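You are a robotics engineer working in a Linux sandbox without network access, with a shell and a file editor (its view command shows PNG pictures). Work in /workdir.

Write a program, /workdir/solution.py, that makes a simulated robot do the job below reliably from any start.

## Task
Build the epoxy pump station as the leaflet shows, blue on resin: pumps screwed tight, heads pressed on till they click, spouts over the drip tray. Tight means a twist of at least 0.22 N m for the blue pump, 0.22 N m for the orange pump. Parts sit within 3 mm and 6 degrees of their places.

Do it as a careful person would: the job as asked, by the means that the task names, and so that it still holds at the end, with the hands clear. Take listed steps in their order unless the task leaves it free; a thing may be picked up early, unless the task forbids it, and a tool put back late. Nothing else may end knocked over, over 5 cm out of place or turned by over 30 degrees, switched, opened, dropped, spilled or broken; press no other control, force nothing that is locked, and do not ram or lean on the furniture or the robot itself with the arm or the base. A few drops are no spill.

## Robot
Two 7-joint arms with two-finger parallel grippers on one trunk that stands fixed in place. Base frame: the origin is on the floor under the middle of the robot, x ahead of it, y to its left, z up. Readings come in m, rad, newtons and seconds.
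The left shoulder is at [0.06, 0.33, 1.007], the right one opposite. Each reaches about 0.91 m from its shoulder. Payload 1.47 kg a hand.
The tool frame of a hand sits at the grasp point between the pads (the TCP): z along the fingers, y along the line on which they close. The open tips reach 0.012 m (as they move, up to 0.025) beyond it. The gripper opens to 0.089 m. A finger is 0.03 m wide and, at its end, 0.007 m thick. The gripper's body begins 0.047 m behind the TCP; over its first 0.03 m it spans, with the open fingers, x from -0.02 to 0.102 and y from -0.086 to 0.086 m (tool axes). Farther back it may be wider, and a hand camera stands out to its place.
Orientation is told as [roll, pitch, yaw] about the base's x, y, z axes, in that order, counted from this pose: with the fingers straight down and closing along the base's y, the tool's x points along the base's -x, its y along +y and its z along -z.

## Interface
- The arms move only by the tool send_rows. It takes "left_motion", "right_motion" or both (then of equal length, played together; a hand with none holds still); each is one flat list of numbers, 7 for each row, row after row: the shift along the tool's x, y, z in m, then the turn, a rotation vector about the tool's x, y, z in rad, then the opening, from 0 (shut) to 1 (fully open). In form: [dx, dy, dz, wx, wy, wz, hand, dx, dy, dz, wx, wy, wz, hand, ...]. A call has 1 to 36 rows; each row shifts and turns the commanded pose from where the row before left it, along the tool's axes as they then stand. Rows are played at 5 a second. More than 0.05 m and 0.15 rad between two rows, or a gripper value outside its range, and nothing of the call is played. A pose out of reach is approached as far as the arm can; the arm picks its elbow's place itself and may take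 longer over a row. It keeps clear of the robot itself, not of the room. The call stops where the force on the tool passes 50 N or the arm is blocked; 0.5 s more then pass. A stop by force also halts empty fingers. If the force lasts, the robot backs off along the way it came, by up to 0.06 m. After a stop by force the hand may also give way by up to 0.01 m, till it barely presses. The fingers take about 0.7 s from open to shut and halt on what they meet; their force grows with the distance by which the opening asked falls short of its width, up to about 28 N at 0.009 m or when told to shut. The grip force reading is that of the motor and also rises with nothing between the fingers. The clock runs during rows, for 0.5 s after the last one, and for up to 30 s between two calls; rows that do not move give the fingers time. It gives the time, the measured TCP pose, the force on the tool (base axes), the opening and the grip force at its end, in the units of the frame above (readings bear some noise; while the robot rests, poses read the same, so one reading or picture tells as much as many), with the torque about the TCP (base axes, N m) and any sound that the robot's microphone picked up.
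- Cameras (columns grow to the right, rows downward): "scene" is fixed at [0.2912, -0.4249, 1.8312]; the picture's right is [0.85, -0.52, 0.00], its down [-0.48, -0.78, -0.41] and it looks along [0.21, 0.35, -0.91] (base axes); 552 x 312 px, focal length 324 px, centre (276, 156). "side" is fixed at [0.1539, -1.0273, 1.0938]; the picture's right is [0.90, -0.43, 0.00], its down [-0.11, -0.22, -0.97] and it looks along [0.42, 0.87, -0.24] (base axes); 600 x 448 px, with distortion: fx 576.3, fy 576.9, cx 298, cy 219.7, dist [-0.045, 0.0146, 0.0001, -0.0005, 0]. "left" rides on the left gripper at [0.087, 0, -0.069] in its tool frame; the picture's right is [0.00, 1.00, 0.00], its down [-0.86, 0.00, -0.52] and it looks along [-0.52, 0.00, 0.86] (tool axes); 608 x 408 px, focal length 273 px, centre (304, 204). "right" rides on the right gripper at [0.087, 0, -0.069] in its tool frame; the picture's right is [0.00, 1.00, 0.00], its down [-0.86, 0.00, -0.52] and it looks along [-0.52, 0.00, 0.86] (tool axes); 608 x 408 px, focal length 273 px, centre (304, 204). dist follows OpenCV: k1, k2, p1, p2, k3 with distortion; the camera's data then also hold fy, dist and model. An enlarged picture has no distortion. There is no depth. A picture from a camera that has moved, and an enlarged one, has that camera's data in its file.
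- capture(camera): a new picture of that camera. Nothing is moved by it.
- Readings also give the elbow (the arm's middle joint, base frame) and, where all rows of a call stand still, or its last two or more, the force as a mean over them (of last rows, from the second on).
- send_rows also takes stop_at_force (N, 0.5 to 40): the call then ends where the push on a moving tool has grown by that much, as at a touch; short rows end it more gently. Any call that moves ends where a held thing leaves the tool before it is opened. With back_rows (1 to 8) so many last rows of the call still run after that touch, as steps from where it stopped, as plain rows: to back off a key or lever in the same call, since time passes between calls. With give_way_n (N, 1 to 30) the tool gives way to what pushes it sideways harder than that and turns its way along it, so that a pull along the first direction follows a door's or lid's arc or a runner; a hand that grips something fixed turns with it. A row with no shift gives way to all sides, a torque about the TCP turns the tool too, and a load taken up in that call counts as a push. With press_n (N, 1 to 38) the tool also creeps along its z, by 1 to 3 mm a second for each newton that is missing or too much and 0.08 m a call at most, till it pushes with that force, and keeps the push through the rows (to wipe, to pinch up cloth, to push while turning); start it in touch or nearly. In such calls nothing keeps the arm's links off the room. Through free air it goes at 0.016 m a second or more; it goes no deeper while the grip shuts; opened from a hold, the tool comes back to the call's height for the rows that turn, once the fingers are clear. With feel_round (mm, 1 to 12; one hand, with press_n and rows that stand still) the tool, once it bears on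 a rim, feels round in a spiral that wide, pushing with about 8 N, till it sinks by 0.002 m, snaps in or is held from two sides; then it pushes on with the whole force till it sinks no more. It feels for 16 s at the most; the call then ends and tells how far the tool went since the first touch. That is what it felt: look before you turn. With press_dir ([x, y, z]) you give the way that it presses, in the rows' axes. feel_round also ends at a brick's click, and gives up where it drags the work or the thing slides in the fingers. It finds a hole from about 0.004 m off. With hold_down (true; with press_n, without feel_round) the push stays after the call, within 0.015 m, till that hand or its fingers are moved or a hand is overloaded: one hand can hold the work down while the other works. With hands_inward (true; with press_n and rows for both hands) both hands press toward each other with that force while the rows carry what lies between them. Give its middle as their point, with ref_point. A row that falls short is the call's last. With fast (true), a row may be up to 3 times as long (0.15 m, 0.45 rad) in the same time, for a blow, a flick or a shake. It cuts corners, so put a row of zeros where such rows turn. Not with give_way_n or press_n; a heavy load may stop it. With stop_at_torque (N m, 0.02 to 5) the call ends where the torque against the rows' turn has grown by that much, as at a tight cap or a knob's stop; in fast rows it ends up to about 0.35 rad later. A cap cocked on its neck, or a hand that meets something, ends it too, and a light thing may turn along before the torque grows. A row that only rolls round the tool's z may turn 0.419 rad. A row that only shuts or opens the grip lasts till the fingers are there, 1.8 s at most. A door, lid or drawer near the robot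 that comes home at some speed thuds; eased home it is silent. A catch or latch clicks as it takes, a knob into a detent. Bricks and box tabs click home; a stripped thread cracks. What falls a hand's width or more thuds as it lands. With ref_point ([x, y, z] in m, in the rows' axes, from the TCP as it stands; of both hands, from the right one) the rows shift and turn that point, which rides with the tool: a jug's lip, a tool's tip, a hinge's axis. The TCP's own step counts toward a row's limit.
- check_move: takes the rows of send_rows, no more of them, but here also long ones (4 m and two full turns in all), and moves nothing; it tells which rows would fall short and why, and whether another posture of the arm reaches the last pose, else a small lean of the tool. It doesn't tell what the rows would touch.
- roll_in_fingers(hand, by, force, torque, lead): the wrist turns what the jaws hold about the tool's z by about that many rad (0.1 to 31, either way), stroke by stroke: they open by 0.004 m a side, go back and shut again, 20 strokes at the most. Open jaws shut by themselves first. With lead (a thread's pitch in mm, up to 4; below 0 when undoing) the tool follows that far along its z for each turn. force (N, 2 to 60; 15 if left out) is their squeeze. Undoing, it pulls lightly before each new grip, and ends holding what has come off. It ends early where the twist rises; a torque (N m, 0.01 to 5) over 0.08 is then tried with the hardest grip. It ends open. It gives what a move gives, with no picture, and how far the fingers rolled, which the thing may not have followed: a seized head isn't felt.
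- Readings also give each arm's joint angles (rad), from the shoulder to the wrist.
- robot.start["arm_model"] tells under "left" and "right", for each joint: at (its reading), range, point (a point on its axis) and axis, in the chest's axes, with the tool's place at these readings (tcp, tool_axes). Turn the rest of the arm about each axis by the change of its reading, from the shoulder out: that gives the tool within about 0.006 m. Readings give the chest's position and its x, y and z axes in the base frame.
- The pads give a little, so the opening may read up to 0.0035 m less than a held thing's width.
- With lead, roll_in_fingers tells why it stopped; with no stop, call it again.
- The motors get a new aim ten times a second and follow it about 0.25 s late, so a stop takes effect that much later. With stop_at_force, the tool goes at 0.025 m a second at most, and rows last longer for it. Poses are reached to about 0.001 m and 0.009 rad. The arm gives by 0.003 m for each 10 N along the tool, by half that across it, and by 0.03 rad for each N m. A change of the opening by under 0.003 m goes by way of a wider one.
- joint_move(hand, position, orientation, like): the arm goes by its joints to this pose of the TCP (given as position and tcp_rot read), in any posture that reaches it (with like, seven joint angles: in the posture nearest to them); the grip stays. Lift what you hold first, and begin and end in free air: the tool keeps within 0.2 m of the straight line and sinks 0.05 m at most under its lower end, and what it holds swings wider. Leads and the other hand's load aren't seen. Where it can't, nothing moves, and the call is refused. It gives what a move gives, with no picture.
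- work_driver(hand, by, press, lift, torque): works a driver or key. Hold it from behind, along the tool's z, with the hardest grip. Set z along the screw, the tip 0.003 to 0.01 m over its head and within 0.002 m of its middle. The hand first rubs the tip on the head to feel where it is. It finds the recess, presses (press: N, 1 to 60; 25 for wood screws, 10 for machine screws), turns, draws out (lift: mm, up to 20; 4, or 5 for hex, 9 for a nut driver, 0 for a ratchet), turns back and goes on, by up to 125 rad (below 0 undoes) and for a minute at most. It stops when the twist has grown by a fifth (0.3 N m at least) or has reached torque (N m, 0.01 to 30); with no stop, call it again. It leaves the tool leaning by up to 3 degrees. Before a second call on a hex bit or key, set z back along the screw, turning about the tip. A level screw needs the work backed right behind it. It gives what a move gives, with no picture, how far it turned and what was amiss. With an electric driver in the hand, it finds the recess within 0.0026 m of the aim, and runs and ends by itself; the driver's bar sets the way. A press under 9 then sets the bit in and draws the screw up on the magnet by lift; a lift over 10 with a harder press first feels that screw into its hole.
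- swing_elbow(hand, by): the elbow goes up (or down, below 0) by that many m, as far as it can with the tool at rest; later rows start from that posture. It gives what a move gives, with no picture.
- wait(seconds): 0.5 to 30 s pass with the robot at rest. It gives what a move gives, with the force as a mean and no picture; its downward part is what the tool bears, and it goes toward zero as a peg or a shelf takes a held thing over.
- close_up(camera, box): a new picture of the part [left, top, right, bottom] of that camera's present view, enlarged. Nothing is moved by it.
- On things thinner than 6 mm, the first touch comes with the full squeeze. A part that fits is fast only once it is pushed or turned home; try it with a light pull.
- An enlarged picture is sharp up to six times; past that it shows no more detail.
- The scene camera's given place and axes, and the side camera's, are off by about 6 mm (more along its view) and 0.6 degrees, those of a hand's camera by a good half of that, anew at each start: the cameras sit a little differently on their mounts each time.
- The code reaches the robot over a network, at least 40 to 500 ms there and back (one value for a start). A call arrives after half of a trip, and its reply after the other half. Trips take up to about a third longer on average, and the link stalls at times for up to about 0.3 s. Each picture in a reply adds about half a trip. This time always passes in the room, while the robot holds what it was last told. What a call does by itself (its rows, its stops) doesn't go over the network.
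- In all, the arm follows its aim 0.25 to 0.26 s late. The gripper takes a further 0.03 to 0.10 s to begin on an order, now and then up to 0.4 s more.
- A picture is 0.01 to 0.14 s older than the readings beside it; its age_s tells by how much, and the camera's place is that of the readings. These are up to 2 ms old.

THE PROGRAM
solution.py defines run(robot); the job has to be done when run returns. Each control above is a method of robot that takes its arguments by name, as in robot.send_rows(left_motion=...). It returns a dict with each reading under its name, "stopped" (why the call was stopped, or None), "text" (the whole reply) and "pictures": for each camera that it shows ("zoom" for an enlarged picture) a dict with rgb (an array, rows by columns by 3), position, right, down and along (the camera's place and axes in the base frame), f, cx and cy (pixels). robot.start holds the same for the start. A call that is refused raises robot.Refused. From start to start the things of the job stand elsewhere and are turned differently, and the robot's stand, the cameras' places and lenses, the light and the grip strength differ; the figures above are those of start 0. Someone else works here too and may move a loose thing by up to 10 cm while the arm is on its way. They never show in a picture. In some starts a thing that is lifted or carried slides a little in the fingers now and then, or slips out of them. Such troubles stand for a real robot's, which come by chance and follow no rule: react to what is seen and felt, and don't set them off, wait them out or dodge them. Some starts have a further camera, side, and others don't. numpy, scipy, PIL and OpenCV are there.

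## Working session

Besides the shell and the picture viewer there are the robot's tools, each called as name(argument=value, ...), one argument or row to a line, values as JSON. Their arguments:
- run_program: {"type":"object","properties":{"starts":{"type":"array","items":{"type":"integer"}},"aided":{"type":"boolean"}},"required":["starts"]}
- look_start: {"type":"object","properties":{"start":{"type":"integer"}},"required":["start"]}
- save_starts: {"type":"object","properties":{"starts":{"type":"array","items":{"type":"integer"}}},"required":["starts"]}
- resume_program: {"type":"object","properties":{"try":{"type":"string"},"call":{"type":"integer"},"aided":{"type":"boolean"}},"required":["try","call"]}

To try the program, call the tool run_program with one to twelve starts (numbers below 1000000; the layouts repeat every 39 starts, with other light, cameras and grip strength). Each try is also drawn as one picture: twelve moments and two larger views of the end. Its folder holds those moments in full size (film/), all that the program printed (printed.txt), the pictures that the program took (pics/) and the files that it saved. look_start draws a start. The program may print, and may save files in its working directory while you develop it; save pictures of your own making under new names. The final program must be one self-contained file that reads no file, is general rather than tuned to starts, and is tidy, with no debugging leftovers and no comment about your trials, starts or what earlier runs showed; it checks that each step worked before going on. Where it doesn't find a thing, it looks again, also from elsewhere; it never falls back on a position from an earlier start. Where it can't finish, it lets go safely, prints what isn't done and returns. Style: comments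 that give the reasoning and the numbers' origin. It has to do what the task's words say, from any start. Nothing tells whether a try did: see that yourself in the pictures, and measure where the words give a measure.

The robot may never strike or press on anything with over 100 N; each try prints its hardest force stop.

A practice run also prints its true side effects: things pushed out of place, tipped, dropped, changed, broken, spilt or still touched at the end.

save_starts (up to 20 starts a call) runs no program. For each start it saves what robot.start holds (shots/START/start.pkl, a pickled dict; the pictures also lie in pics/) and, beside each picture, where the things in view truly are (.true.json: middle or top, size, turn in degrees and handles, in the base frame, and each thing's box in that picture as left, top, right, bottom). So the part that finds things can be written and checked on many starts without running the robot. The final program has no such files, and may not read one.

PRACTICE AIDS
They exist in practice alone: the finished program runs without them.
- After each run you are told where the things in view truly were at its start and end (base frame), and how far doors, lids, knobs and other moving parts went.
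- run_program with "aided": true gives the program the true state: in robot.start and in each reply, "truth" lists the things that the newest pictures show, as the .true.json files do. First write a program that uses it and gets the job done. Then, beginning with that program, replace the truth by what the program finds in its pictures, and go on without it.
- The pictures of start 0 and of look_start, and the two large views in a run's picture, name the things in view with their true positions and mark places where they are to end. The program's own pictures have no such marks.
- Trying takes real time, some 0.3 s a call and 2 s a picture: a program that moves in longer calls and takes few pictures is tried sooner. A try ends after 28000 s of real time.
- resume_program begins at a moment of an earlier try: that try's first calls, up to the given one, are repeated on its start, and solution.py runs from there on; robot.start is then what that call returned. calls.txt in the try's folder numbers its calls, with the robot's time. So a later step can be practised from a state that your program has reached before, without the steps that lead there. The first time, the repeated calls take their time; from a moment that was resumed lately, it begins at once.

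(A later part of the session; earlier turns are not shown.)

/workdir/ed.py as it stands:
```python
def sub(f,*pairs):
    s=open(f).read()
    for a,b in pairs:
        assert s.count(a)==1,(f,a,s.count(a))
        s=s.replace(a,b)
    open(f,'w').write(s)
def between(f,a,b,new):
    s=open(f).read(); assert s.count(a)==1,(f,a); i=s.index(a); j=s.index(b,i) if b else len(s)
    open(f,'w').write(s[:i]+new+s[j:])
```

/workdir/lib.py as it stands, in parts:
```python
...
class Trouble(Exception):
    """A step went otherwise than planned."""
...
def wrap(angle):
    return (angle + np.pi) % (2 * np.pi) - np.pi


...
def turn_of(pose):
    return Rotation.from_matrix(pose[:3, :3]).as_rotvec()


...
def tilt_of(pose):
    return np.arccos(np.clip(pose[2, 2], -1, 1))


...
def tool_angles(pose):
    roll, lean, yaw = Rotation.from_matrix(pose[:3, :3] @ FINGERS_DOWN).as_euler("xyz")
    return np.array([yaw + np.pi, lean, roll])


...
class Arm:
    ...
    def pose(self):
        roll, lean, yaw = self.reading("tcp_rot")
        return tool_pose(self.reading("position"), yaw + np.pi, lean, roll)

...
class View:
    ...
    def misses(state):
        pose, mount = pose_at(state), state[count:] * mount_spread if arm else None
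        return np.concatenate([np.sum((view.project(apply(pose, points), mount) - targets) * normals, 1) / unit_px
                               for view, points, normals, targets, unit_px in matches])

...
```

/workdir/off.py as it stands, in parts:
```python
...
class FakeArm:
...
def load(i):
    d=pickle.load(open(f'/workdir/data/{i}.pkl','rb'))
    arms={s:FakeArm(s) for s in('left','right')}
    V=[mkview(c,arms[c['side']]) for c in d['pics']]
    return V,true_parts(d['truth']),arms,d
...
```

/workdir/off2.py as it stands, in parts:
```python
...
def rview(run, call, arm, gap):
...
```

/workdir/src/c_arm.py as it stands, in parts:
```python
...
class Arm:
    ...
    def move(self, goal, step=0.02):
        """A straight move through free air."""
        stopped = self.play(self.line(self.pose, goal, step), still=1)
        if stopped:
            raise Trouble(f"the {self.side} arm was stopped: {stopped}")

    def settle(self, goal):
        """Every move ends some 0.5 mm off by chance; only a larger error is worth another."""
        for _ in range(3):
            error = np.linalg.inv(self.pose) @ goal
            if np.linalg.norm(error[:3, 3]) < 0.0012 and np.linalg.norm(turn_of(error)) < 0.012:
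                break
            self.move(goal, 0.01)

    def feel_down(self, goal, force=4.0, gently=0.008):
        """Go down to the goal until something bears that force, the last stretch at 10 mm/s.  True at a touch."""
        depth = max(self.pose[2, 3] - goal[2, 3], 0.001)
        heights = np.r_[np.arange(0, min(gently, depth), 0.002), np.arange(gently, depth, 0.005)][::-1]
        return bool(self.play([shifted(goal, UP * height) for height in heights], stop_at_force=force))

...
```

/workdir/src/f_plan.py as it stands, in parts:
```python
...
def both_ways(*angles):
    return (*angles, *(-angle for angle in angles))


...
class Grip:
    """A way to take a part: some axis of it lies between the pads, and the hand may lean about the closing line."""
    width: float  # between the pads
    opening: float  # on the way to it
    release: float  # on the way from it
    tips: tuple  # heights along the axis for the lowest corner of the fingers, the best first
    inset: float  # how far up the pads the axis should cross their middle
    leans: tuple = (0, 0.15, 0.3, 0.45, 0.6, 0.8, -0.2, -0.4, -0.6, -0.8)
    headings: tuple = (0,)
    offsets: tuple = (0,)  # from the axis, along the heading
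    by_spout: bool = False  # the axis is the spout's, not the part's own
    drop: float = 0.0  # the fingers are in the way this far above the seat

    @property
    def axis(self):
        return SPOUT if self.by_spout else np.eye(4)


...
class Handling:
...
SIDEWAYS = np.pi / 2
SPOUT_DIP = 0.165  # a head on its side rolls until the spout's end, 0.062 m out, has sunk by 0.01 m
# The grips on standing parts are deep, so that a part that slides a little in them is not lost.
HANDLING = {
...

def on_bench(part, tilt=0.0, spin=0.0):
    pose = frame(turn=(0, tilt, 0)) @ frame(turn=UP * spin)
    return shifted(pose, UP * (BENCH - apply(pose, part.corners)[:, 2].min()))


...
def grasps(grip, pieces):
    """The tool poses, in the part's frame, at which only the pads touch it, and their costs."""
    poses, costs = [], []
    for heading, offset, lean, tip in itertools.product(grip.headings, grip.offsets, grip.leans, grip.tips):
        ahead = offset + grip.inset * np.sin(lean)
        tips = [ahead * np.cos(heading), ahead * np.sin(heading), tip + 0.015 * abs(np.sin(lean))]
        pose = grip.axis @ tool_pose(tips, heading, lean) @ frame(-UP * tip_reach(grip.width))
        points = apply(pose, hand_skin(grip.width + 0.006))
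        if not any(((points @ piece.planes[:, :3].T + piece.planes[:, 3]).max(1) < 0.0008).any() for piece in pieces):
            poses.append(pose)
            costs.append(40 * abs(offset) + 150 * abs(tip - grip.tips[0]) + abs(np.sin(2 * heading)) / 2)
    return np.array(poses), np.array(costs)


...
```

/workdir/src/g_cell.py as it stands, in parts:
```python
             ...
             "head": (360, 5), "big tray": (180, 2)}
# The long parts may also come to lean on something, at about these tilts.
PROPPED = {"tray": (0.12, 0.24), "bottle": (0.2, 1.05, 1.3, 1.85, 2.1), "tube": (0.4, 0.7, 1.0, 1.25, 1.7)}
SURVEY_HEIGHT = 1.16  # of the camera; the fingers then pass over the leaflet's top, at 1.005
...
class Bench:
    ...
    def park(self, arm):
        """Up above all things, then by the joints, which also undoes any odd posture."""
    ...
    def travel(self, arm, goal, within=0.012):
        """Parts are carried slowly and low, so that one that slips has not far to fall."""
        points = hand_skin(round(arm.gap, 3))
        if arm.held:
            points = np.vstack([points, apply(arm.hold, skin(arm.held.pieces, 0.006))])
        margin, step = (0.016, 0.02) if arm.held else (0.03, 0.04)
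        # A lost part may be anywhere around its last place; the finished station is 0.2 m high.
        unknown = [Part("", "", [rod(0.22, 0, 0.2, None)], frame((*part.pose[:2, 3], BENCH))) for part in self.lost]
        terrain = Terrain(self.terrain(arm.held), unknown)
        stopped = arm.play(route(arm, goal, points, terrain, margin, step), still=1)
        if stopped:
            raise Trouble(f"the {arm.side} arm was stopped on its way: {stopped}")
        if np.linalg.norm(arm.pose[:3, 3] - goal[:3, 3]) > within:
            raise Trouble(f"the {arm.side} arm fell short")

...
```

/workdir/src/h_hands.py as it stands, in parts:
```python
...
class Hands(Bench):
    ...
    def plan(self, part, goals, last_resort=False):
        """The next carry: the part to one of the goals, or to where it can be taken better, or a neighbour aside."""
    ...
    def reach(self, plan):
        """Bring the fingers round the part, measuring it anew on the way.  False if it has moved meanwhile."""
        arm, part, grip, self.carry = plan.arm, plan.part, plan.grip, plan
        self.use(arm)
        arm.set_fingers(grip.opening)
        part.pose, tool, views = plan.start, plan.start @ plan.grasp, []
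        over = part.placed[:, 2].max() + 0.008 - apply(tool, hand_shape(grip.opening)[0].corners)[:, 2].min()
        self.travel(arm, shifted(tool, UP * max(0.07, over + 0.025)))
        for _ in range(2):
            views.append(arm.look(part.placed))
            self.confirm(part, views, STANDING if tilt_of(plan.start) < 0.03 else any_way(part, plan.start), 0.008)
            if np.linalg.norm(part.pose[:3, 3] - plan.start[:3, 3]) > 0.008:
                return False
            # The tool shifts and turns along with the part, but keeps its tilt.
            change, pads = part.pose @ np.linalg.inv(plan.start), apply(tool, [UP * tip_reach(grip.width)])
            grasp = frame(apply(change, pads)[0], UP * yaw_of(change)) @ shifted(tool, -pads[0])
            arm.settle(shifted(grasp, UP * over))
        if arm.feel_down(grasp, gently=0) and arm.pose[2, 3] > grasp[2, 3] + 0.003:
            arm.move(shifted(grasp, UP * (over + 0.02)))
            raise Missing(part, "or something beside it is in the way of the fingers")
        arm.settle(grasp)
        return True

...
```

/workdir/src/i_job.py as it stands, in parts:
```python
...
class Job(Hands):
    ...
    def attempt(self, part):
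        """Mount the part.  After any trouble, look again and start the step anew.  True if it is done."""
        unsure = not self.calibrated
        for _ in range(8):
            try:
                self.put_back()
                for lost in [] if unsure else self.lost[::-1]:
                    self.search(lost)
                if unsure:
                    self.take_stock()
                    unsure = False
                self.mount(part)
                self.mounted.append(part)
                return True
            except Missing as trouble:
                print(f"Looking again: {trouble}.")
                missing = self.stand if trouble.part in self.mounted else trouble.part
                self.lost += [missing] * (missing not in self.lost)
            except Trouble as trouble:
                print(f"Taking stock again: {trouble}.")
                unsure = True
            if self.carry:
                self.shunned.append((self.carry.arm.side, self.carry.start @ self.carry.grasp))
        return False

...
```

run_program(
  starts=[84,87,89,90,91,92,93,94,95,96],
  aided=true,
)

```text
start 84: the program ran to its end; ended at 867 s after 366 calls; force stops 0; side effects: none; picture: runs/026_start84/film.png
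truly, at the start (base frame, m): pump stand middle [0.447, 0.179, 0.761], turned -87.0 degrees; steel drip tray middle [0.412, 0.398, 0.752], turned 18.0 degrees; resin dispenser bottle middle [0.278, 0.125, 0.801], turned 133.0 degrees; dip tube middle [0.415, -0.16, 0.807], turned -90.0 degrees; hardener dispenser bottle middle [0.453, 0.491, 0.805], turned -21.0 degrees; dip tube middle [0.485, -0.16, 0.807], turned -90.0 degrees; blue pump middle [0.674, -0.138, 0.771], turned -157.0 degrees; blue pump head middle [0.482, -0.215, 0.752], turned -99.0 degrees; orange pump middle [0.436, -0.291, 0.771], turned 13.0 degrees; orange pump head middle [0.254, -0.082, 0.756], turned -55.0 degrees; pump tray middle [0.385, -0.11, 0.76], turned -90.0 degrees; pump station leaflet middle [0.685, 0.15, 0.873], turned -90.0 degrees; bottle tray middle [0.403, 0.439, 0.746], turned -77.0 degrees; thumb nut middle [0.5, -0.295, 0.75], turned -90.0 degrees; thumb nut middle [0.56, -0.295, 0.75], turned -90.0 degrees; thumb nut middle [0.62, -0.295, 0.75], turned -90.0 degrees
truly, at the end (base frame, m): pump stand middle [0.447, 0.179, 0.761], turned -87.0 degrees; steel drip tray middle [0.407, 0.178, 0.757], turned -87.0 degrees; resin dispenser bottle middle [0.479, 0.231, 0.81], turned 3.0 degrees; dip tube middle [0.479, 0.231, 0.825], turned 144.0 degrees; hardener dispenser bottle middle [0.453, 0.491, 0.805], turned -21.0 degrees; dip tube middle [0.485, -0.16, 0.807], turned -90.0 degrees; blue pump middle [0.479, 0.231, 0.898], turned -19.0 degrees; blue pump head middle [0.482, -0.215, 0.752], turned -99.0 degrees; orange pump middle [0.436, -0.291, 0.771], turned 13.0 degrees; orange pump head middle [0.254, -0.082, 0.756], turned -55.0 degrees; pump station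 leaflet middle [0.685, 0.15, 0.873], turned -90.0 degrees; bottle tray middle [0.403, 0.439, 0.746], turned -77.0 degrees; spinner motor middle [0.505, -0.471, 0.788], turned -90.0 degrees; pump tray middle [0.385, -0.11, 0.76], turned -90.0 degrees; spinner motor middle [0.59, -0.471, 0.788], turned -90.0 degrees

start 87: the program ran to its end; ended at 847 s after 398 calls; force stops 0; side effects: none; picture: runs/026_start87/film.png
truly, at the start (base frame, m): pump stand middle [0.557, -0.104, 0.761], turned -95.0 degrees; steel drip tray middle [0.557, 0.154, 0.752], turned 0.0 degrees; resin dispenser bottle middle [0.418, -0.111, 0.801], turned 75.0 degrees; dip tube middle [0.583, -0.389, 0.807], turned -89.0 degrees; hardener dispenser bottle middle [0.548, 0.251, 0.805], turned -112.0 degrees; dip tube middle [0.653, -0.388, 0.807], turned -89.0 degrees; blue pump middle [0.691, -0.152, 0.771], turned 0.0 degrees; blue pump head middle [0.362, -0.206, 0.752], turned -12.0 degrees; orange pump middle [0.512, -0.407, 0.775], turned -169.0 degrees; orange pump head middle [0.53, -0.573, 0.752], turned 86.0 degrees; bottle tray middle [0.556, 0.209, 0.746], turned -80.0 degrees; red plug middle [0.54, 0.37, 0.747], turned -90.0 degrees; red lead middle [0.436, 0.403, 0.743]; pump tray middle [0.552, -0.34, 0.76], turned -89.0 degrees; red plug middle [0.54, 0.436, 0.747], turned -90.0 degrees
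truly, at the end (base frame, m): pump stand middle [0.557, -0.104, 0.761], turned -95.0 degrees; steel drip tray middle [0.518, -0.101, 0.757], turned 85.0 degrees; resin dispenser bottle middle [0.597, -0.057, 0.81], turned 85.0 degrees; dip tube middle [0.597, -0.056, 0.825], turned -120.0 degrees; hardener dispenser bottle middle [0.548, 0.251, 0.805], turned -112.0 degrees; dip tube middle [0.652, -0.388, 0.807], turned -89.0 degrees; blue pump middle [0.597, -0.057, 0.889], turned -7.0 degrees; blue pump head middle [0.571, -0.055, 0.92], turned -95.0 degrees; orange pump middle [0.511, -0.407, 0.775], turned -169.0 degrees; orange pump head middle [0.53, -0.573, 0.752], turned 86.0 degrees; yellow lead middle [0.436, 0.551, 0.743]; red lead middle [0.436, 0.403, 0.743]; yellow plug middle [0.54, 0.584, 0.747], turned -90.0 degrees; yellow plug middle [0.54, 0.518, 0.747], turned -90.0 degrees; red plug middle [0.54, 0.436, 0.747], turned -90.0 degrees

start 89: the program ran to its end; ended at 863 s after 401 calls; force stops 0; side effects: none; picture: runs/026_start89/film.png
truly, at the start (base frame, m): pump stand middle [0.595, -0.094, 0.761], turned 84.0 degrees; steel drip tray middle [0.493, 0.238, 0.752], turned -174.0 degrees; resin dispenser bottle middle [0.664, 0.157, 0.805], turned 155.0 degrees; dip tube middle [0.587, -0.402, 0.807], turned -90.0 degrees; hardener dispenser bottle middle [0.656, 0.253, 0.805], turned -65.0 degrees; dip tube middle [0.657, -0.403, 0.807], turned -90.0 degrees; blue pump middle [0.734, -0.147, 0.771], turned -35.0 degrees; blue pump head middle [0.454, -0.141, 0.752], turned 28.0 degrees; orange pump middle [0.818, -0.466, 0.771], turned 140.0 degrees; orange pump head middle [0.68, -0.282, 0.756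], turned 145.0 degrees; bottle tray middle [0.559, 0.185, 0.746], turned -85.0 degrees; red lead middle [0.486, 0.403, 0.743]; red plug middle [0.59, 0.37, 0.747], turned -90.0 degrees; pump tray middle [0.557, -0.352, 0.76], turned -90.0 degrees; red plug middle [0.59, 0.436, 0.747], turned -90.0 degrees
truly, at the end (base frame, m): pump stand middle [0.595, -0.094, 0.761], turned 84.0 degrees; steel drip tray middle [0.635, -0.097, 0.757], turned -96.0 degrees; resin dispenser bottle middle [0.554, -0.14, 0.81], turned 83.0 degrees; dip tube middle [0.555, -0.141, 0.825], turned 137.0 degrees; hardener dispenser bottle middle [0.656, 0.253, 0.805], turned -65.0 degrees; dip tube middle [0.656, -0.403, 0.807], turned -90.0 degrees; blue pump middle [0.67, -0.148, 0.766], turned -156.0 degrees; blue pump head middle [0.454, -0.141, 0.752], turned 28.0 degrees; orange pump middle [0.818, -0.466, 0.771], turned 140.0 degrees; orange pump head middle [0.68, -0.282, 0.756], turned 145.0 degrees; yellow lead middle [0.486, 0.551, 0.743]; red lead middle [0.486, 0.403, 0.743]

start 90: the program ran to its end; ended at 856 s after 421 calls; force stops 0; side effects: none; picture: runs/026_start90/film.png
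truly, at the start (base frame, m): pump stand middle [0.699, -0.003, 0.761], turned 70.0 degrees; steel drip tray middle [0.61, 0.292, 0.752], turned 60.0 degrees; resin dispenser bottle middle [0.524, 0.126, 0.801], turned -85.0 degrees; dip tube middle [0.665, -0.31, 0.807], turned -90.0 degrees; hardener dispenser bottle middle [0.721, 0.292, 0.805], turned -146.0 degrees; dip tube middle [0.735, -0.31, 0.807], turned -90.0 degrees; blue pump middle [0.494, -0.023, 0.771], turned -52.0 degrees; blue pump head middle [0.785, -0.219, 0.752], turned -41.0 degrees; orange pump middle [0.616, -0.414, 0.771], turned -176.0 degrees; orange pump head middle [0.492, -0.105, 0.752], turned 180.0 degrees; bottle tray middle [0.617, 0.291, 0.746], turned -89.0 degrees
truly, at the end (base frame, m): pump stand middle [0.699, -0.003, 0.761], turned 70.0 degrees; steel drip tray middle [0.738, -0.017, 0.757], turned 70.0 degrees; resin dispenser bottle middle [0.649, -0.038, 0.81], turned 70.0 degrees; dip tube middle [0.7, -0.076, 0.768], turned 133.0 degrees; hardener dispenser bottle middle [0.721, 0.292, 0.805], turned -146.0 degrees; dip tube middle [0.735, -0.31, 0.807], turned -90.0 degrees; blue pump middle [0.494, -0.023, 0.771], turned -52.0 degrees; blue pump head middle [0.785, -0.219, 0.752], turned -41.0 degrees; orange pump middle [0.616, -0.414, 0.771], turned -176.0 degrees; orange pump head middle [0.492, -0.105, 0.752], turned 180.0 degrees; red lead middle [0.536, 0.503, 0.743]; yellow lead middle [0.536, 0.651, 0.743]

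start 91: the program ran to its end; ended at 1119 s after 497 calls; force stops 0; side effects: none; picture: runs/026_start91/film.png
truly, at the start (base frame, m): pump stand middle [0.608, -0.101, 0.761], turned -71.0 degrees; steel drip tray middle [0.452, 0.141, 0.752], turned -85.0 degrees; resin dispenser bottle middle [0.549, 0.195, 0.805], turned 15.0 degrees; dip tube middle [0.568, -0.403, 0.807], turned -89.0 degrees; hardener dispenser bottle middle [0.638, 0.156, 0.805], turned -83.0 degrees; dip tube middle [0.638, -0.402, 0.807], turned -89.0 degrees; blue pump middle [0.437, -0.097, 0.771], turned 93.0 degrees; blue pump head middle [0.634, -0.483, 0.752], turned 75.0 degrees; orange pump middle [0.743, -0.468, 0.771], turned -96.0 degrees; orange pump head middle [0.677, -0.288, 0.756], turned 142.0 degrees; bottle tray middle [0.537, 0.148, 0.746], turned -85.0 degrees; pump tray middle [0.537, -0.353, 0.76], turned -89.0 degrees; red plug middle [0.54, 0.37, 0.747], turned -90.0 degrees; red lead middle [0.436, 0.403, 0.743]; pump station leaflet middle [0.84, -0.126, 0.873], turned -93.0 degrees; thumb nut middle [0.65, -0.545, 0.75], turned -90.0 degrees
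truly, at the end (base frame, m): pump stand middle [0.608, -0.101, 0.761], turned -71.0 degrees; steel drip tray middle [0.57, -0.114, 0.757], turned 109.0 degrees; resin dispenser bottle middle [0.625, -0.042, 0.81], turned -71.0 degrees; dip tube middle [0.739, 0.085, 0.749], turned 166.0 degrees; hardener dispenser bottle middle [0.408, -0.2, 0.801], turned -135.0 degrees; dip tube middle [0.638, -0.402, 0.807], turned -89.0 degrees; blue pump middle [0.437, -0.097, 0.771], turned 93.0 degrees; blue pump head middle [0.634, -0.483, 0.752], turned 75.0 degrees; orange pump middle [0.743, -0.468, 0.771], turned -96.0 degrees; orange pump head middle [0.677, -0.288, 0.756], turned 142.0 degrees; yellow lead middle [0.436, 0.551, 0.743]; red lead middle [0.436, 0.403, 0.743]; yellow plug middle [0.54, 0.584, 0.747], turned -90.0 degrees; yellow plug middle [0.54, 0.518, 0.747], turned -90.0 degrees; red plug middle [0.54, 0.436, 0.747], turned -90.0 degrees

start 92: the program ran to its end; ended at 805 s after 351 calls; force stops 0; side effects: none; picture: runs/026_start92/film.png
truly, at the start (base frame, m): pump stand middle [0.419, 0.046, 0.761], turned 7.0 degrees; steel drip tray middle [0.426, 0.331, 0.752], turned -93.0 degrees; resin dispenser bottle middle [0.512, 0.379, 0.805], turned -43.0 degrees; dip tube middle [0.515, -0.26, 0.807], turned -90.0 degrees; hardener dispenser bottle middle [0.583, 0.151, 0.801], turned -110.0 degrees; dip tube middle [0.585, -0.26, 0.807], turned -90.0 degrees; blue pump middle [0.571, -0.059, 0.771], turned 172.0 degrees; blue pump head middle [0.351, -0.136, 0.756], turned -169.0 degrees; orange pump middle [0.526, -0.403, 0.771], turned -111.0 degrees; orange pump head middle [0.427, -0.426, 0.752],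 turned -104.0 degrees; pump tray middle [0.485, -0.21, 0.76], turned -90.0 degrees; bottle tray middle [0.511, 0.327, 0.746], turned -93.0 degrees
truly, at the end (base frame, m): pump stand middle [0.419, 0.046, 0.761], turned 7.0 degrees; steel drip tray middle [0.424, 0.006, 0.757], turned 7.0 degrees; resin dispenser bottle middle [0.365, 0.074, 0.81], turned -83.0 degrees; dip tube middle [0.515, -0.259, 0.807], turned -90.0 degrees; hardener dispenser bottle middle [0.583, 0.151, 0.801], turned -110.0 degrees; dip tube middle [0.365, 0.074, 0.825], turned 46.0 degrees; blue pump middle [0.365, 0.074, 0.889], turned 154.0 degrees; blue pump head middle [0.369, 0.049, 0.92], turned 7.0 degrees; orange pump middle [0.526, -0.403, 0.771], turned -111.0 degrees; orange pump head middle [0.427, -0.426, 0.752], turned -104.0 degrees; red lead middle [0.386, 0.553, 0.743]; yellow lead middle [0.386, 0.701, 0.743]; red plug middle [0.49, 0.586, 0.747], turned -90.0 degrees; red plug middle [0.49, 0.52, 0.747], turned -90.0 degrees; yellow plug middle [0.489, 0.668, 0.747], turned -90.0 degrees; spinner motor middle [0.605, -0.571, 0.788], turned -90.0 degrees

start 93: the program ran to its end; ended at 677 s after 344 calls; force stops 0; side effects: none; picture: runs/026_start93/film.png
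truly, at the start (base frame, m): pump stand middle [0.609, 0.029, 0.761], turned -163.0 degrees; steel drip tray middle [0.489, 0.301, 0.752], turned -101.0 degrees; resin dispenser bottle middle [0.674, 0.287, 0.805], turned -30.0 degrees; dip tube middle [0.645, -0.319, 0.807], turned -89.0 degrees; hardener dispenser bottle middle [0.572, 0.335, 0.805], turned -175.0 degrees; dip tube middle [0.715, -0.318, 0.807], turned -89.0 degrees; blue pump middle [0.507, -0.414, 0.771], turned 110.0 degrees; blue pump head middle [0.672, -0.124, 0.752], turned 97.0 degrees; orange pump middle [0.472, -0.123, 0.771], turned -35.0 degrees; orange pump head middle [0.567, -0.219, 0.756], turned 123.0 degrees; bottle tray middle [0.572, 0.284, 0.746], turned -101.0 degrees; pump tray middle [0.615, -0.27, 0.76], turned -89.0 degrees
truly, at the end (base frame, m): pump stand middle [0.609, 0.029, 0.761], turned -163.0 degrees; steel drip tray middle [0.598, 0.068, 0.757], turned -163.0 degrees; resin dispenser bottle middle [0.695, -0.062, 0.785], turned 22.0 degrees; dip tube middle [0.645, -0.319, 0.807], turned -89.0 degrees; hardener dispenser bottle middle [0.572, 0.335, 0.805], turned -175.0 degrees; dip tube middle [0.715, -0.318, 0.807], turned -89.0 degrees; blue pump middle [0.507, -0.414, 0.771], turned 110.0 degrees; blue pump head middle [0.672, -0.124, 0.752], turned 96.0 degrees; orange pump middle [0.472, -0.123, 0.771], turned -35.0 degrees; orange pump head middle [0.567, -0.219, 0.756], turned 123.0 degrees; red lead middle [0.486, 0.503, 0.743]; yellow lead middle [0.486, 0.651, 0.743]

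start 94: the program ran to its end; ended at 766 s after 404 calls; force stops 0; side effects: none; picture: runs/026_start94/film.png
truly, at the start (base frame, m): pump stand middle [0.65, 0.026, 0.761], turned -98.0 degrees; steel drip tray middle [0.573, 0.217, 0.752], turned -175.0 degrees; resin dispenser bottle middle [0.66, 0.411, 0.801], turned -110.0 degrees; dip tube middle [0.623, -0.297, 0.807], turned -91.0 degrees; hardener dispenser bottle middle [0.471, 0.099, 0.801], turned -159.0 degrees; dip tube middle [0.693, -0.299, 0.807], turned -91.0 degrees; blue pump middle [0.482, -0.279, 0.775], turned 115.0 degrees; blue pump head middle [0.45, -0.19, 0.756], turned -123.0 degrees; orange pump middle [0.518, -0.11, 0.771], turned -2.0 degrees; orange pump head middle [0.48, -0.003, 0.752], turned -155.0 degrees; bottle tray middle [0.585, 0.26, 0.746], turned -90.0 degrees; pump tray middle [0.594, -0.247, 0.76], turned -91.0 degrees; red lead middle [0.486, 0.503, 0.743]; red plug middle [0.59, 0.47, 0.747], turned -90.0 degrees
truly, at the end (base frame, m): pump stand middle [0.65, 0.026, 0.761], turned -97.0 degrees; steel drip tray middle [0.61, 0.031, 0.757], turned -98.0 degrees; resin dispenser bottle middle [0.691, 0.07, 0.81], turned -8.0 degrees; dip tube middle [0.64, 0.006, 0.77], turned -42.0 degrees; hardener dispenser bottle middle [0.471, 0.099, 0.801], turned -159.0 degrees; dip tube middle [0.693, -0.299, 0.807], turned -91.0 degrees; blue pump middle [0.482, -0.279, 0.775], turned 115.0 degrees; blue pump head middle [0.45, -0.19, 0.756], turned -123.0 degrees; orange pump middle [0.518, -0.11, 0.771], turned -2.0 degrees; orange pump head middle [0.48, -0.003, 0.752], turned -155.0 degrees; red lead middle [0.486, 0.503,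 0.743]; yellow lead middle [0.486, 0.651, 0.743]

start 95: the program ran to its end; ended at 1197 s after 502 calls; force stops 0; side effects: none; picture: runs/026_start95/film.png
truly, at the start (base frame, m): pump stand middle [0.693, -0.102, 0.761], turned 83.0 degrees; steel drip tray middle [0.555, 0.148, 0.752], turned -84.0 degrees; resin dispenser bottle middle [0.721, 0.126, 0.805], turned -24.0 degrees; dip tube middle [0.665, -0.41, 0.807], turned -90.0 degrees; hardener dispenser bottle middle [0.635, 0.159, 0.805], turned 162.0 degrees; dip tube middle [0.735, -0.41, 0.807], turned -90.0 degrees; blue pump middle [0.758, -0.358, 0.775], turned -58.0 degrees; blue pump head middle [0.636, -0.537, 0.752], turned -98.0 degrees; orange pump middle [0.552, -0.099, 0.771], turned 63.0 degrees; orange pump head middle [0.51, -0.194, 0.752], turned -150.0 degrees; bottle tray middle [0.639, 0.156, 0.746], turned -84.0 degrees; red lead middle [0.536, 0.403, 0.743]; red plug middle [0.64, 0.37, 0.747], turned -90.0 degrees
truly, at the end (base frame, m): pump stand middle [0.693, -0.102, 0.761], turned 83.0 degrees; steel drip tray middle [0.733, -0.107, 0.757], turned -97.0 degrees; resin dispenser bottle middle [0.652, -0.147, 0.81], turned -7.0 degrees; dip tube middle [0.652, -0.147, 0.825], turned -126.0 degrees; hardener dispenser bottle middle [0.51, -0.013, 0.801], turned 134.0 degrees; dip tube middle [0.735, -0.41, 0.807], turned -90.0 degrees; blue pump middle [0.727, -0.288, 0.779], turned -29.0 degrees; blue pump head middle [0.636, -0.537, 0.752], turned -98.0 degrees; orange pump middle [0.552, -0.099, 0.771], turned 63.0 degrees; orange pump head middle [0.51, -0.194, 0.752], turned -150.0 degrees; yellow lead middle [0.536, 0.551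, 0.743]

start 96: the program ran to its end; ended at 876 s after 432 calls; force stops 0; side effects: pumps pump resin on the floor; picture: runs/026_start96/film.png
truly, at the start (base frame, m): pump stand middle [0.551, -0.139, 0.761], turned 7.0 degrees; steel drip tray middle [0.614, 0.214, 0.752], turned 81.0 degrees; resin dispenser bottle middle [0.446, 0.03, 0.801], turned -176.0 degrees; dip tube middle [0.538, -0.393, 0.807], turned -90.0 degrees; hardener dispenser bottle middle [0.664, -0.006, 0.801], turned 90.0 degrees; dip tube middle [0.608, -0.393, 0.807], turned -90.0 degrees; blue pump middle [0.409, -0.307, 0.775], turned 18.0 degrees; blue pump head middle [0.511, -0.508, 0.752], turned -105.0 degrees; orange pump middle [0.39, -0.194, 0.771], turned 146.0 degrees; orange pump head middle [0.789, -0.437, 0.752], turned -133.0 degrees; pump tray middle [0.508, -0.343, 0.76], turned -90.0 degrees; bottle tray middle [0.541, 0.211, 0.746], turned -95.0 degrees
truly, at the end (base frame, m): pump stand middle [0.551, -0.139, 0.761], turned 7.0 degrees; steel drip tray middle [0.555, -0.179, 0.757], turned -173.0 degrees; resin dispenser bottle middle [0.497, -0.11, 0.81], turned -174.0 degrees; dip tube middle [0.538, -0.393, 0.807], turned -90.0 degrees; hardener dispenser bottle middle [0.664, -0.006, 0.801], turned 90.0 degrees; dip tube middle [0.497, -0.11, 0.825], turned -102.0 degrees; blue pump middle [0.289, 0.098, 0.015], turned 142.0 degrees; blue pump head middle [0.511, -0.508, 0.752], turned -105.0 degrees; orange pump middle [0.379, -0.194, 0.771], turned 152.0 degrees; orange pump head middle [0.789, -0.437, 0.752], turned -133.0 degrees; yellow lead middle [0.436, 0.551, 0.743]; red lead middle [0.436, 0.403, 0.743];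 yellow plug middle [0.54, 0.584, 0.747], turned -90.0 degrees; yellow plug middle [0.54, 0.518, 0.747], turned -90.0 degrees; red plug middle [0.54, 0.436, 0.747], turned -90.0 degrees
```

```bash
cd /workdir; cat > ev.sh <<'EOF'
#!/bin/sh
# ev.sh run start [n] [width]: the events of a run, from the last injection on
f=runs/$1_start$2/printed.txt
grep -E 'INJECT|again|Not done|built|CRASH|failed|While|MOVED|examine|PLAN|Error|REFUSED' $f | sed -E 's/array\(//g; s/ +/ /g; s/angles.*slack/slack/; s/\), ([0-9]+)\), \(.*\)\] shown/ \1 shown/; s/ cpu.*//' > tmp/ev.txt
n=$(grep -n INJECT tmp/ev.txt | tail -n 1 | cut -d: -f1); tail -n +${n:-1} tmp/ev.txt | head -n ${3:-30} | cut -c1-${4:-170}
EOF
for s in 84 89 90 91 93 94 95 96; do echo == $s; ./ev.sh 026 $s 9; done
```

```text
== 84
[ 659.7 c280] INJECT drop blue pump at [450.1 90.1 799.9] 0.77
Looking again: the blue pump left the fingers.
[ 720.0 c298] examine blue pump True 4 [([483.6, 4.1, 763.1] 105 shown 0.85 err [-0. 0.3 1.1] yaw 0.0 tilt 104.8/105
[ 720.0 c298] PLAN blue pump fallen 1 cost 7.7 right w 0.037 tool [467.2 5. 777.9] slack 0.122 goal [229.5 34. 758.3] 90
[ 763.9 c314] PLAN blue pump fallen 1 cost 4.0 left w 0.0214 tool [281.7 34. 772. ] slack 0.167 goal [428. 16. 740.] 0
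[ 783.9 c319] PLAN blue pump fallen 1 cost 3.6 left w 0.0214 tool [289.5 39.5 776.3] slack 0.180 goal [428. 16. 740.] 0
[ 816.7 c335] PLAN blue pump fallen 0 cost 1.5 left w 0.037 tool [428. 16. 768.2] slack 0.100 goal [479.2 230.8 858.5] 0
[ 866.8 c365] REFUSED send_rows row 1 steps farther than a row can; nothing moved
[ 866.8 c365] CRASH Traceback (most recent call last):
== 89
[ 295.9 c142] INJECT drop blue pump at [ 608.6 -141.9 888.1] 0.76
Looking again: the blue pump left the fingers.
[ 308.4 c152] examine blue pump False 0 [] shown 0.13 err [-61.1 6.4 152.8] yaw 0.0 tilt 0.3/142
[ 308.4 c152] examine blue pump False 0 [] shown 0.13 err [-61.1 6.4 152.8] yaw 0.0 tilt 0.3/142
Taking stock again: the blue pump was not found near its last place.
[ 392.6 c194] examine blue pump False 0 [] shown 0.03 err [-61.1 6.4 152.8] yaw 0.0 tilt 0.3/142
[ 392.6 c194] examine blue pump False 0 [] shown 0.03 err [-61.1 6.4 152.8] yaw 0.0 tilt 0.3/142
Taking stock again: the blue pump was not found.
[ 479.5 c235] examine blue pump False 0 [] shown 0.06 err [-61.1 6.4 152.8] yaw 0.0 tilt 0.3/142
== 90
[ 328.2 c154] INJECT drop blue tube at [ 655.2 -112.6 839.8] 0.71
Looking again: the blue tube left the fingers.
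[ 373.0 c172] examine blue tube True 6 [([ 652.4, -116. , 756.7] 85 shown 0.33 err [-0.2 -0.3 1.1] yaw 0.0 tilt 92.3/93
[ 373.0 c172] PLAN blue tube no hand can bring the blue tube to its place
[ 373.0 c172] PLAN blue tube no hand can bring the blue tube to its place
Taking stock again: no hand can bring the blue tube to its place.
[ 433.7 c213] PLAN blue tube no hand can bring the blue tube to its place
[ 433.7 c213] PLAN blue tube no hand can bring the blue tube to its place
Taking stock again: no hand can bring the blue tube to its place.
== 91
[ 602.1 c229] INJECT drop blue tube at [621.1 -63.9 886.9] 0.92
Looking again: the blue tube left the fingers.
[ 642.8 c247] examine blue tube True 6 [([729. , 149.3, 745.8] 86 shown 0.78 err [0. 1.5 0.7] yaw 0.0 tilt 84.6/85
[ 642.8 c247] PLAN blue tube no hand can bring the blue tube to its place
[ 642.8 c247] PLAN blue tube no hand can bring the blue tube to its place
Taking stock again: no hand can bring the blue tube to its place.
[ 699.7 c290] PLAN blue tube no hand can bring the blue tube to its place
[ 699.7 c290] PLAN blue tube no hand can bring the blue tube to its place
Taking stock again: no hand can bring the blue tube to its place.
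== 93
[ 124.2 c68] INJECT drop blue bottle at [669.2 16. 823.6] 0.99
Looking again: the blue bottle left the fingers.
[ 162.1 c86] examine blue bottle False 1 [([688.3, -45.3, 767.7]), 91)] shown 0.20 err [-25.3 78. 100.3] yaw -6.2 tilt 0.2/123
[ 207.0 c94] examine blue bottle True 4 [([676.6, -14. , 814.9] 122 shown 0.24 err [0.7 0.8 0.6] yaw -0.2 tilt 122.8/123
[ 207.0 c94] PLAN blue bottle no hand can bring the blue bottle to its place
[ 207.0 c94] PLAN blue bottle no hand can bring the blue bottle to its place
Taking stock again: no hand can bring the blue bottle to its place.
[ 259.5 c134] PLAN blue bottle no hand can bring the blue bottle to its place
[ 259.5 c134] PLAN blue bottle no hand can bring the blue bottle to its place
== 94
[ 263.4 c137] INJECT drop blue tube at [679.1 2.4 842.4] 0.81
Looking again: the blue tube left the fingers.
[ 301.0 c155] examine blue tube True 7 [([692.9, 37.5, 758.1] 85 shown 0.32 err [-1.1 0.2 -7.1] yaw 0.0 tilt 86.8/95
[ 301.0 c155] PLAN blue tube no hand can bring the blue tube to its place
[ 301.0 c155] PLAN blue tube no hand can bring the blue tube to its place
Taking stock again: no hand can bring the blue tube to its place.
[ 355.7 c197] PLAN blue tube no hand can bring the blue tube to its place
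[ 355.7 c197] PLAN blue tube no hand can bring the blue tube to its place
Taking stock again: no hand can bring the blue tube to its place.
== 95
[ 385.7 c195] INJECT drop blue pump at [ 723. -285.3 769.9] 0.30
Looking again: the blue pump left the fingers.
[ 398.1 c205] examine blue pump False 0 [] shown 0.12 err [-3.2 2.8 23.3] yaw 0.0 tilt 0.4/17
[ 398.1 c205] examine blue pump False 0 [] shown 0.12 err [-3.2 2.8 23.3] yaw 0.0 tilt 0.4/17
Taking stock again: the blue pump was not found near its last place.
[ 523.8 c255] examine blue pump False 2 [([ 727.6, -294.3, 742.4] 0 shown 0.32 err [-3.2 2.8 23.3] yaw 0.0 tilt 0.4/17
[ 523.8 c255] examine blue pump False 0 [] shown 0.32 err [-3.2 2.8 23.3] yaw 0.0 tilt 0.4/17
Taking stock again: the blue pump was not found.
[ 651.4 c304] examine blue pump False 1 [([ 727.9, -295.5, 741.9]), 0)] shown 0.29 err [-3.2 2.8 23.3] yaw 0.0 tilt 0.4/17
== 96
[ 331.2 c165] INJECT drop blue pump at [ 458.8 -198. 848. ] 0.59
[ 331.2 c166] !!! MOVED orange pump [0.39, -0.194, 0.771] -> [0.379, -0.194, 0.771] tilt 0 last seen at 327.8
Looking again: the blue pump left the fingers.
[ 341.2 c175] examine blue pump False 0 [] shown 0.05 err [ 169.6 -296. 863.3] yaw 0.0 tilt 0.3/105
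[ 341.2 c175] examine blue pump False 0 [] shown 0.05 err [ 169.6 -296. 863.3] yaw 0.0 tilt 0.3/105
Taking stock again: the blue pump was not found near its last place.
[ 415.2 c216] examine blue pump False 0 [] shown 0.06 err [ 169.6 -296. 863.3] yaw 0.0 tilt 0.3/105
[ 415.2 c216] examine blue pump False 0 [] shown 0.06 err [ 169.6 -296. 863.3] yaw 0.0 tilt 0.3/105
[ 460.0 c224] examine orange pump True 1 [([ 378.8, -194.2, 741.5]), 0)] shown 0.92 err [-0.1 -0.4 0.2] yaw 0.0 tilt 0.0/0
```

```bash
cd /workdir && grep -B9 -A22 'REFUSED' runs/026_start84/printed.txt | grep -v -E '^\s+\^|^    (return|try|r =)|in g$' | cut -c1-180 | head -34; sed -n '362,366p' runs/026_start84/calls.txt
```

```text
[ 844.1 c350]   confirm blue tube f71 shown 0.77 moved [ 0.  -0.1  0. ] err [ 0.3 -0.1 -0.1] yaw 0.0 tilt 0.1/0 
[ 849.2 c352]   insert None force [-0.2  0.1  4.8]
[ 853.3 c355]   confirm blue pump f72 shown 0.90 moved [-0.6 -0.6  0.9] err [1.  0.4 1.4] yaw 0.0 tilt 0.5/0 
[ 853.3 c355]   seated blue pump True [ 0.8 10.4  9.1]
[ 853.3 c355]   stroke ('left', np.float64(2.4), array([78.8,  0. ,  0. ]), np.float64(3.141592653589793))
[ 858.8 c358]   confirm blue pump f73 shown 0.94 moved [-0.2  0.8 -0.4] err [0.6 1.3 1. ] yaw 0.0 tilt 0.1/0 
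[ 862.7 c361]   settle 3 err [  2.3  -2.9 -18.9] [-12.   -0.6 803.2]
[ 862.7 c362]   confirm blue pump f74 shown 0.95 moved [-0.1 -0.2  0. ] err [0.6 1.1 1. ] yaw 0.0 tilt 0.3/0 
[ 866.8 c365]   settle 3 err [  4.   -6.  -15.5] [-23.8   1.3 780.8]
[ 866.8 c365] REFUSED send_rows row 1 steps farther than a row can; nothing moved
[ 866.8 c365]   mounted blue pump row 1 steps farther than a row can; nothing moved err [0.6 1.1 1. ] yaw 0.0 tilt 0.3/0
[ 866.8 c365] CRASH Traceback (most recent call last):
  File "solution.py", line 1890, in run
         ~~~~~~~~~^^^^^^^^^^^^^
  File "solution.py", line 1762, in run
    Job(robot).build()
    ~~~~~~~~~~~~~~~~^^
             ~^^^^^^^^^^^^^^^
  File "solution.py", line 1748, in build
    if not self.undone() or not all(self.attempt(part) for part in self.undone()):
                                ~~~^^^^^^^^^^^^^^^^^^^^^^^^^^^^^^^^^^^^^^^^^^^^^^
  File "solution.py", line 1748, in <genexpr>
    if not self.undone() or not all(self.attempt(part) for part in self.undone()):
                                    ~~~~~~~~~~~~^^^^^^
  File "solution.py", line 1716, in attempt
    self.mount(part)
    ~~~~~~~~~~^^^^^^
362 863.0 s close_up
363 864.8 s send_rows
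364 865.8 s send_rows
365 866.8 s send_rows
```

```bash
cd /workdir && cat > tmp/d.py <<'EOF'
from off2 import *
run='runs/026_start84'; a=FakeArm('left')
calls=[int(l.split()[0]) for l in open(run+'/calls.txt') if 'close_up' in l or 'capture' in l]
for c in calls[-14:]:
    rview(run,c,a,0.05); print(c,a.pose[:3,3]*1000,np.degrees(wrap(tool_angles(a.pose))))
s=pickle.load(open('shots/6/start.pkl','rb')); print([j['range'] for j in s['arm_model']['left']['joints']] if 'joints' in s['arm_model']['left'] else s['arm_model']['left'])
EOF
python - < tmp/d.py | cut -c1-400; grep -E 'travel|PLAN blue pump' runs/026_start84/printed.txt | tail -n 9 | cut -c1-220
```

```text
311 [242.58  35.37 802.24] [179.92 -13.61  -1.75]
319 [273.62  35.69 839.46] [ -0.12 -44.18  -0.14]
322 [282.61  39.89 845.54] [-13.28 -41.18  18.19]
325 [282.82  40.66 819.27] [-12.62 -40.8   18.68]
330 [282.26  39.9  792.32] [-13.14 -40.94  18.31]
332 [408.11  18.61 807.31] [-7.1  61.87 -3.64]
338 [426.78  19.31 850.62] [-89.83  -0.34   0.05]
340 [429.79  19.27 826.17] [-89.31   0.02  -0.11]
346 [429.18  18.62 784.34] [-88.45   0.04  -0.11]
348 [475.58 231.68 941.3 ] [-12.69   0.13  -0.  ]
350 [476.1  233.87 924.05] [-12.21   0.1   -0.08]
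355 [476.86 233.36 969.21] [-12.69  -0.52  -0.18]
358 [475.25 231.62 975.62] [30.39 -0.27  0.29]
362 [473.56 232.81 972.83] [32.21  0.18  0.61]
{'at': [1.05191, -0.54245, -0.57421, 2.08776, -0.28449, 1.52437, -2.58221], 'range': [[-3.05433, 3.05433], [-2.02458, 2.05949], [-3.05433, 3.05433], [-0.05236, 3.15905], [-3.05433, 3.05433], [-1.65806, 3.10669], [-3.05433, 3.05433]], 'point': [[0.06, 0.33, 0.0], [0.06, 0.33, 0.0], [-0.015, 0.4614, 0.2509], [0.0285, 0.4427, 0.2737], [0.3329, 0.2777, 0.3321], [0.3329, 0.2777, 0.3321], [0.3973, 0.237
[ 140.2 c67]   travel left the blue bottle left the fingers err [-48.3  21.5  13.4] [ -2.9  -2.9 206.6] elbow [  57.2  293.3 1301.6] q [-0.4 -0.2  0.7  2.5  0.2  0.8  0. ] slack 0.156
[ 345.9 c156]   travel left the blue tube left the fingers err [ 1.3 48.8 27.6] [ 3.4 -1.1 91.6] elbow [  58.3  281.8 1302.9] q [-0.6 -0.2  0.8  2.1  0.2  1.2 -0.1] slack 0.158
[ 632.7 c269] PLAN blue pump fallen 0 cost 1.8 right w 0.037 tool [ 675.9 -141.2  772.1] angles [-59.8 -11.4  -0.2] slack 0.060 goal [479.2 230.8 858.5] 0 cpu 0.5
[ 663.6 c283]   travel right the blue pump left the fingers err [  86.6 -119.6  100.5] [167.8  -3.4 979.8] elbow [ 161.  -174.2 1241.6] q [ 1.   0.5 -0.2  1.8 -0.1  0.9 -1.5] slack 0.030
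[ 720.0 c298] PLAN blue pump fallen 1 cost 7.7 right w 0.037 tool [467.2   5.  777.9] angles [2.3 1.6 3.2] slack 0.122 goal [229.5  34.  758.3] 90 cpu 6.7
[ 763.9 c314] PLAN blue pump fallen 1 cost 4.0 left w 0.0214 tool [281.7  34.  772. ] angles [  0.  -44.2   0. ] slack 0.167 goal [428.  16. 740.] 0 cpu 3.4
[ 783.9 c319] PLAN blue pump fallen 1 cost 3.6 left w 0.0214 tool [289.5  39.5 776.3] angles [-13.3 -41.   18.2] slack 0.180 goal [428.  16. 740.] 0 cpu 3.3
[ 816.7 c335] PLAN blue pump fallen 0 cost 1.5 left w 0.037 tool [428.   16.  768.2] angles [-90.   0.   0.] slack 0.100 goal [479.2 230.8 858.5] 0 cpu 0.6
```

```bash
cd /workdir && python - <<'EOF'
from ed import *
between('src/c_arm.py','    def settle(self, goal):','    def feel_down','''    def misses(self, goal, distance, angle):
        error = np.linalg.inv(self.pose) @ goal
        return np.linalg.norm(error[:3, 3]) > distance or np.linalg.norm(turn_of(error)) > angle

    def settle(self, goal):
        """Every move ends some 0.5 mm off by chance; only a larger error is worth another."""
        for _ in range(3):
            if self.misses(goal, 0.0012, 0.012):
                self.move(goal, 0.01)
        if self.misses(goal, 0.005, 0.06):
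            raise Trouble(f"the {self.side} arm does not reach its pose")

''')
sub('src/g_cell.py',('''        if np.linalg.norm(arm.pose[:3, 3] - goal[:3, 3]) > within:''','''        if arm.misses(goal, within, 12 * within):'''))
sub('src/h_hands.py',('''        arm, part, grip, self.carry = plan.arm, plan.part, plan.grip, plan
''','''        if self.carry and tilt_of(self.carry.start) > 0.5:  # standing a part up can leave the wrist wound round
            self.park(self.carry.arm)
        arm, part, grip, self.carry = plan.arm, plan.part, plan.grip, plan
'''))
sub('src/i_job.py',('''            except Trouble as trouble:
                print(f"Taking stock''','''            except (Trouble, self.robot.Refused) as trouble:
                print(f"Taking stock'''),
('''        except Trouble as trouble:
            print(f"The last look''','''        except (Trouble, self.robot.Refused) as trouble:
            print(f"The last look'''),
('''        except Trouble as trouble:
            print(f"While clearing''','''        except (Trouble, self.robot.Refused) as trouble:
            print(f"While clearing'''))
between('src/f_plan.py','# The grips on standing parts','def on_bench','''ASLANT = both_ways(0.6, 0.8, 1.0, 1.2, SIDEWAYS, 1.8)
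# The grips on standing parts are deep, so that a part that slides a little in them is not lost.  The last
# grips for a fallen part serve only to bring it out of a corner.
HANDLING = {
    "tray": Handling(
        symmetry=2, entry=0.004, rests=[], tilts=[(tilt, 0, 0) for tilt in both_ways(0.1, 0.2)],
        grips=[Grip(0.050, 0.064, 0.057, (0.005, 0.009, 0.011), (0,), offsets=(0, -0.025, 0.025))]),
    "bottle": Handling(
        symmetry=4, entry=0.034, rests=[(SIDEWAYS, 0)],
        grips=[Grip(0.052, 0.072, 0.062, (0.062, 0.072, 0.085), (0.018,)),
               Grip(0.052, 0.072, 0.066, (0.055, 0.07, 0.03, 0.005), (0.014, 0), ASLANT + both_ways(2.1))]),
    # A tube stands in a socket, or lies on its flange and its tip.  From there it goes straight into the bottle.
    "tube": Handling(
        symmetry=24, entry=0.110, rests=[(1.489, 0)], lift=0.05,
        grips=[Grip(0.012, 0.030, 0.022, (0.1145,), (0.008,)),
               Grip(0.012, 0.030, 0.030, (0.116,), (0.008, 0.003), both_ways(1.49)),
               Grip(0.026, 0.042, 0.042, (0.091,), (-0.001,), both_ways(0.7, 0.85), drop=0.018),
               Grip(0.008, 0.020, 0.020, (0.06, 0.04, 0.02, 0), (0.004, 0.0015), both_ways(0.9, 1.2, 1.49))]),
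    # A pump lies on its collar, or on that and the edge of its neck.
    "pump": Handling(
        symmetry=24, entry=0.021, rests=[(SIDEWAYS, 0), (1.83, 0)], tilts=[(0, tilt, 0) for tilt in both_ways(0.25)],
        grips=[Grip(0.037, 0.052, 0.047, (0.004, 0.009, 0.013), (0.006,)),
               Grip(0.037, 0.052, 0.052, (0.003,), (0.006, 0.002), ASLANT + both_ways(2.2, 2.6)),
               Grip(0.0214, 0.036, 0.036, (0.024, 0.032), (0.006, 0.002), ASLANT)]),
    # Upside down, a head is laid on its side by the body; from there it is stood up by the spout.
    "head": Handling(
        symmetry=1, entry=0.011, rests=[(SIDEWAYS, SPOUT_DIP), (-SIDEWAYS, -SPOUT_DIP), (np.pi, 0)],
        tilts=[(0, tilt, 0) for tilt in both_ways(0.35, 0.5)],
        grips=[Grip(0.0278, 0.042, 0.038, (0.003, 0.009, 0.014), (0.006,),
                    headings=both_ways(*(SIDEWAYS + 0.35 * np.arange(-2, 3)))),
               Grip(0.0278, 0.042, 0.042, (0, -0.003), (0,), both_ways(2.2, 2.4), both_ways(SPOUT_DIP, np.pi - SPOUT_DIP)),
               Grip(0.0066, 0.018, 0.016, (0.018,), (0.004, 0.0015), both_ways(SIDEWAYS, SIDEWAYS + SPOUT_DIP),
                    tuple(np.arange(24) * np.pi / 12), by_spout=True),
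               Grip(0.0278, 0.042, 0.042, (0.018,), (0,), (np.pi,), both_ways(1.0, SIDEWAYS, 2.1))]),
}


''')
sub('src/f_plan.py',('    inset: float  # how far up the pads the axis should cross their middle','    insets: tuple  # how far up the pads the axis should cross their middle, the best first'),
('''    for heading, offset, lean, tip in itertools.product(grip.headings, grip.offsets, grip.leans, grip.tips):
        ahead = offset + grip.inset * np.sin(lean)''','''    for heading, offset, lean, tip, inset in itertools.product(grip.headings, grip.offsets, grip.leans, grip.tips, grip.insets):
        ahead = offset + inset * np.sin(lean)'''),
('''            costs.append(40 * abs(offset) + 150 * abs(tip - grip.tips[0]) + abs(np.sin(2 * heading)) / 2)''',
'''            costs.append(40 * abs(offset) + min(150 * abs(tip - grip.tips[0]), 4) + 2 * (inset < grip.insets[0])
                         + abs(np.sin(2 * heading)) / 2)'''))
sub('src/g_cell.py',('''# The long parts may also come to lean on something, at about these tilts.
PROPPED = {"tray": (0.12, 0.24), "bottle": (0.2, 1.05, 1.3, 1.85, 2.1), "tube": (0.4, 0.7, 1.0, 1.25, 1.7)}''',
'''# A part may also come to lean on something.  The fit makes up for 0.15 rad or so between these tilts.
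PROPPED = {"tray": (0.12, 0.24), "bottle": (0.2, 1.05, 1.3, 1.85, 2.1), "tube": (0.4, 0.7, 1.0, 1.25, 1.7),
           "pump": (0.3, 0.6, 1.25, 2.15, 2.5), "head": both_ways(0.3, 1.25, 1.9, 2.8)}'''))
EOF
sh build.sh; python -c "import lib"; export OMP_NUM_THREADS=1; (timeout 500 python plan_test.py 4 5 9 11 12 17 > tmp/mc1.txt 2>&1 &  KIND=tube N=12 SEED=3 V=1 timeout 500 python - < tmp/mc.py > tmp/mc2.txt 2>&1; wait); cat tmp/mc1.txt tmp/mc2.txt | cut -c1-260
```

```text
4 stand [ 0.65 -0.  ] 56 tr:R0.30(6) bo:L0.00(0) bo:L0.01(0) tu:R0.16(0) tu:R0.30(1) pu:L0.00(1)/l0.00,3.1 pu:L0.00(1)/l0.00,3.1 he:R0.00(1) he:L0.15(0) t 14
5 stand [ 0.71 -0.05] 90 tr:R0.45(7) bo:R0.00(0) bo:L0.16(1) tu:R0.15(0) tu:R0.30(1) pu:R-0.20(2)/r0.00,3.1 pu:R0.15(2)/r0.15,3.1 he:R0.15(1) he:L0.30(1) t 13
9 stand [ 0.56 -0.1 ] -95 tr:L-0.20(6) bo:L0.00(0) bo:L0.30(1) tu:R-0.00(0) tu:R0.00(0) pu:R-0.00(1)/r0.00,3.1 pu:R-0.20(2)/r0.00,3.1 he:R-0.00(1) he:R-0.20(1) t 15
11 stand [ 0.59 -0.09] 84 tr:R0.15(4) bo:L0.16(0) bo:L0.01(0) tu:R0.00(0) tu:R0.00(0) pu:R0.15(2)/r0.00,3.1 pu:R0.30(2)/r0.00,3.1 he:R-0.00(0) he:R0.30(2) t 8
12 stand [ 0.7 -0. ] 70 tr:L0.00(6) bo:R-0.00(0) bo:L0.16(0) tu:R0.15(0) tu:R0.45(1) pu:R0.15(1)/r0.00,3.1 pu:R0.30(2)/l0.15,3.1 he:R0.30(5) he:L0.15(1) t 6
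17 stand [ 0.69 -0.1 ] 83 tr:[orange bottle]L0.00(7)>R-0.00(4) bo:L0.45(1) bo:R0.15(0) tu:R0.15(0) tu:R0.15(0) pu:R0.15(2)/r0.00,3.1 pu:R0.15(2)/r0.15,3.1 he:R0.00(1) he:R0.15(1) t 11
0 [ 0.66 -0.25  0.76] Lw26(7) 1s
1 [ 0.55 -0.26  0.76] Rw26(6) 1s
2 [ 0.46 -0.22  0.76] Rw26(9) 1s
3 [ 0.72 -0.16  0.76] Rw8(12)>Lw26(6) 5s
4 [ 0.59 -0.25  0.76] Rw26(11) 1s
5 [ 0.54 -0.27  0.76] Rw26(6) 1s
6 [ 0.67 -0.15  0.76] Rw8(12)>Rw26(7) 6s
7 [ 0.51 -0.32  0.76] Rw8(11)>Lw26(7) 7s
8 [ 0.54 -0.28  0.76] Rw26(9) 1s
9 [ 0.53 -0.28  0.76] Rw26(7) 1s
10 [ 0.54 -0.29  0.76] Rw26(7) 0s
11 [ 0.69 -0.3   0.76] Rw26(7) 1s
tube fails 0 of 12 carries [0 9 3]
```

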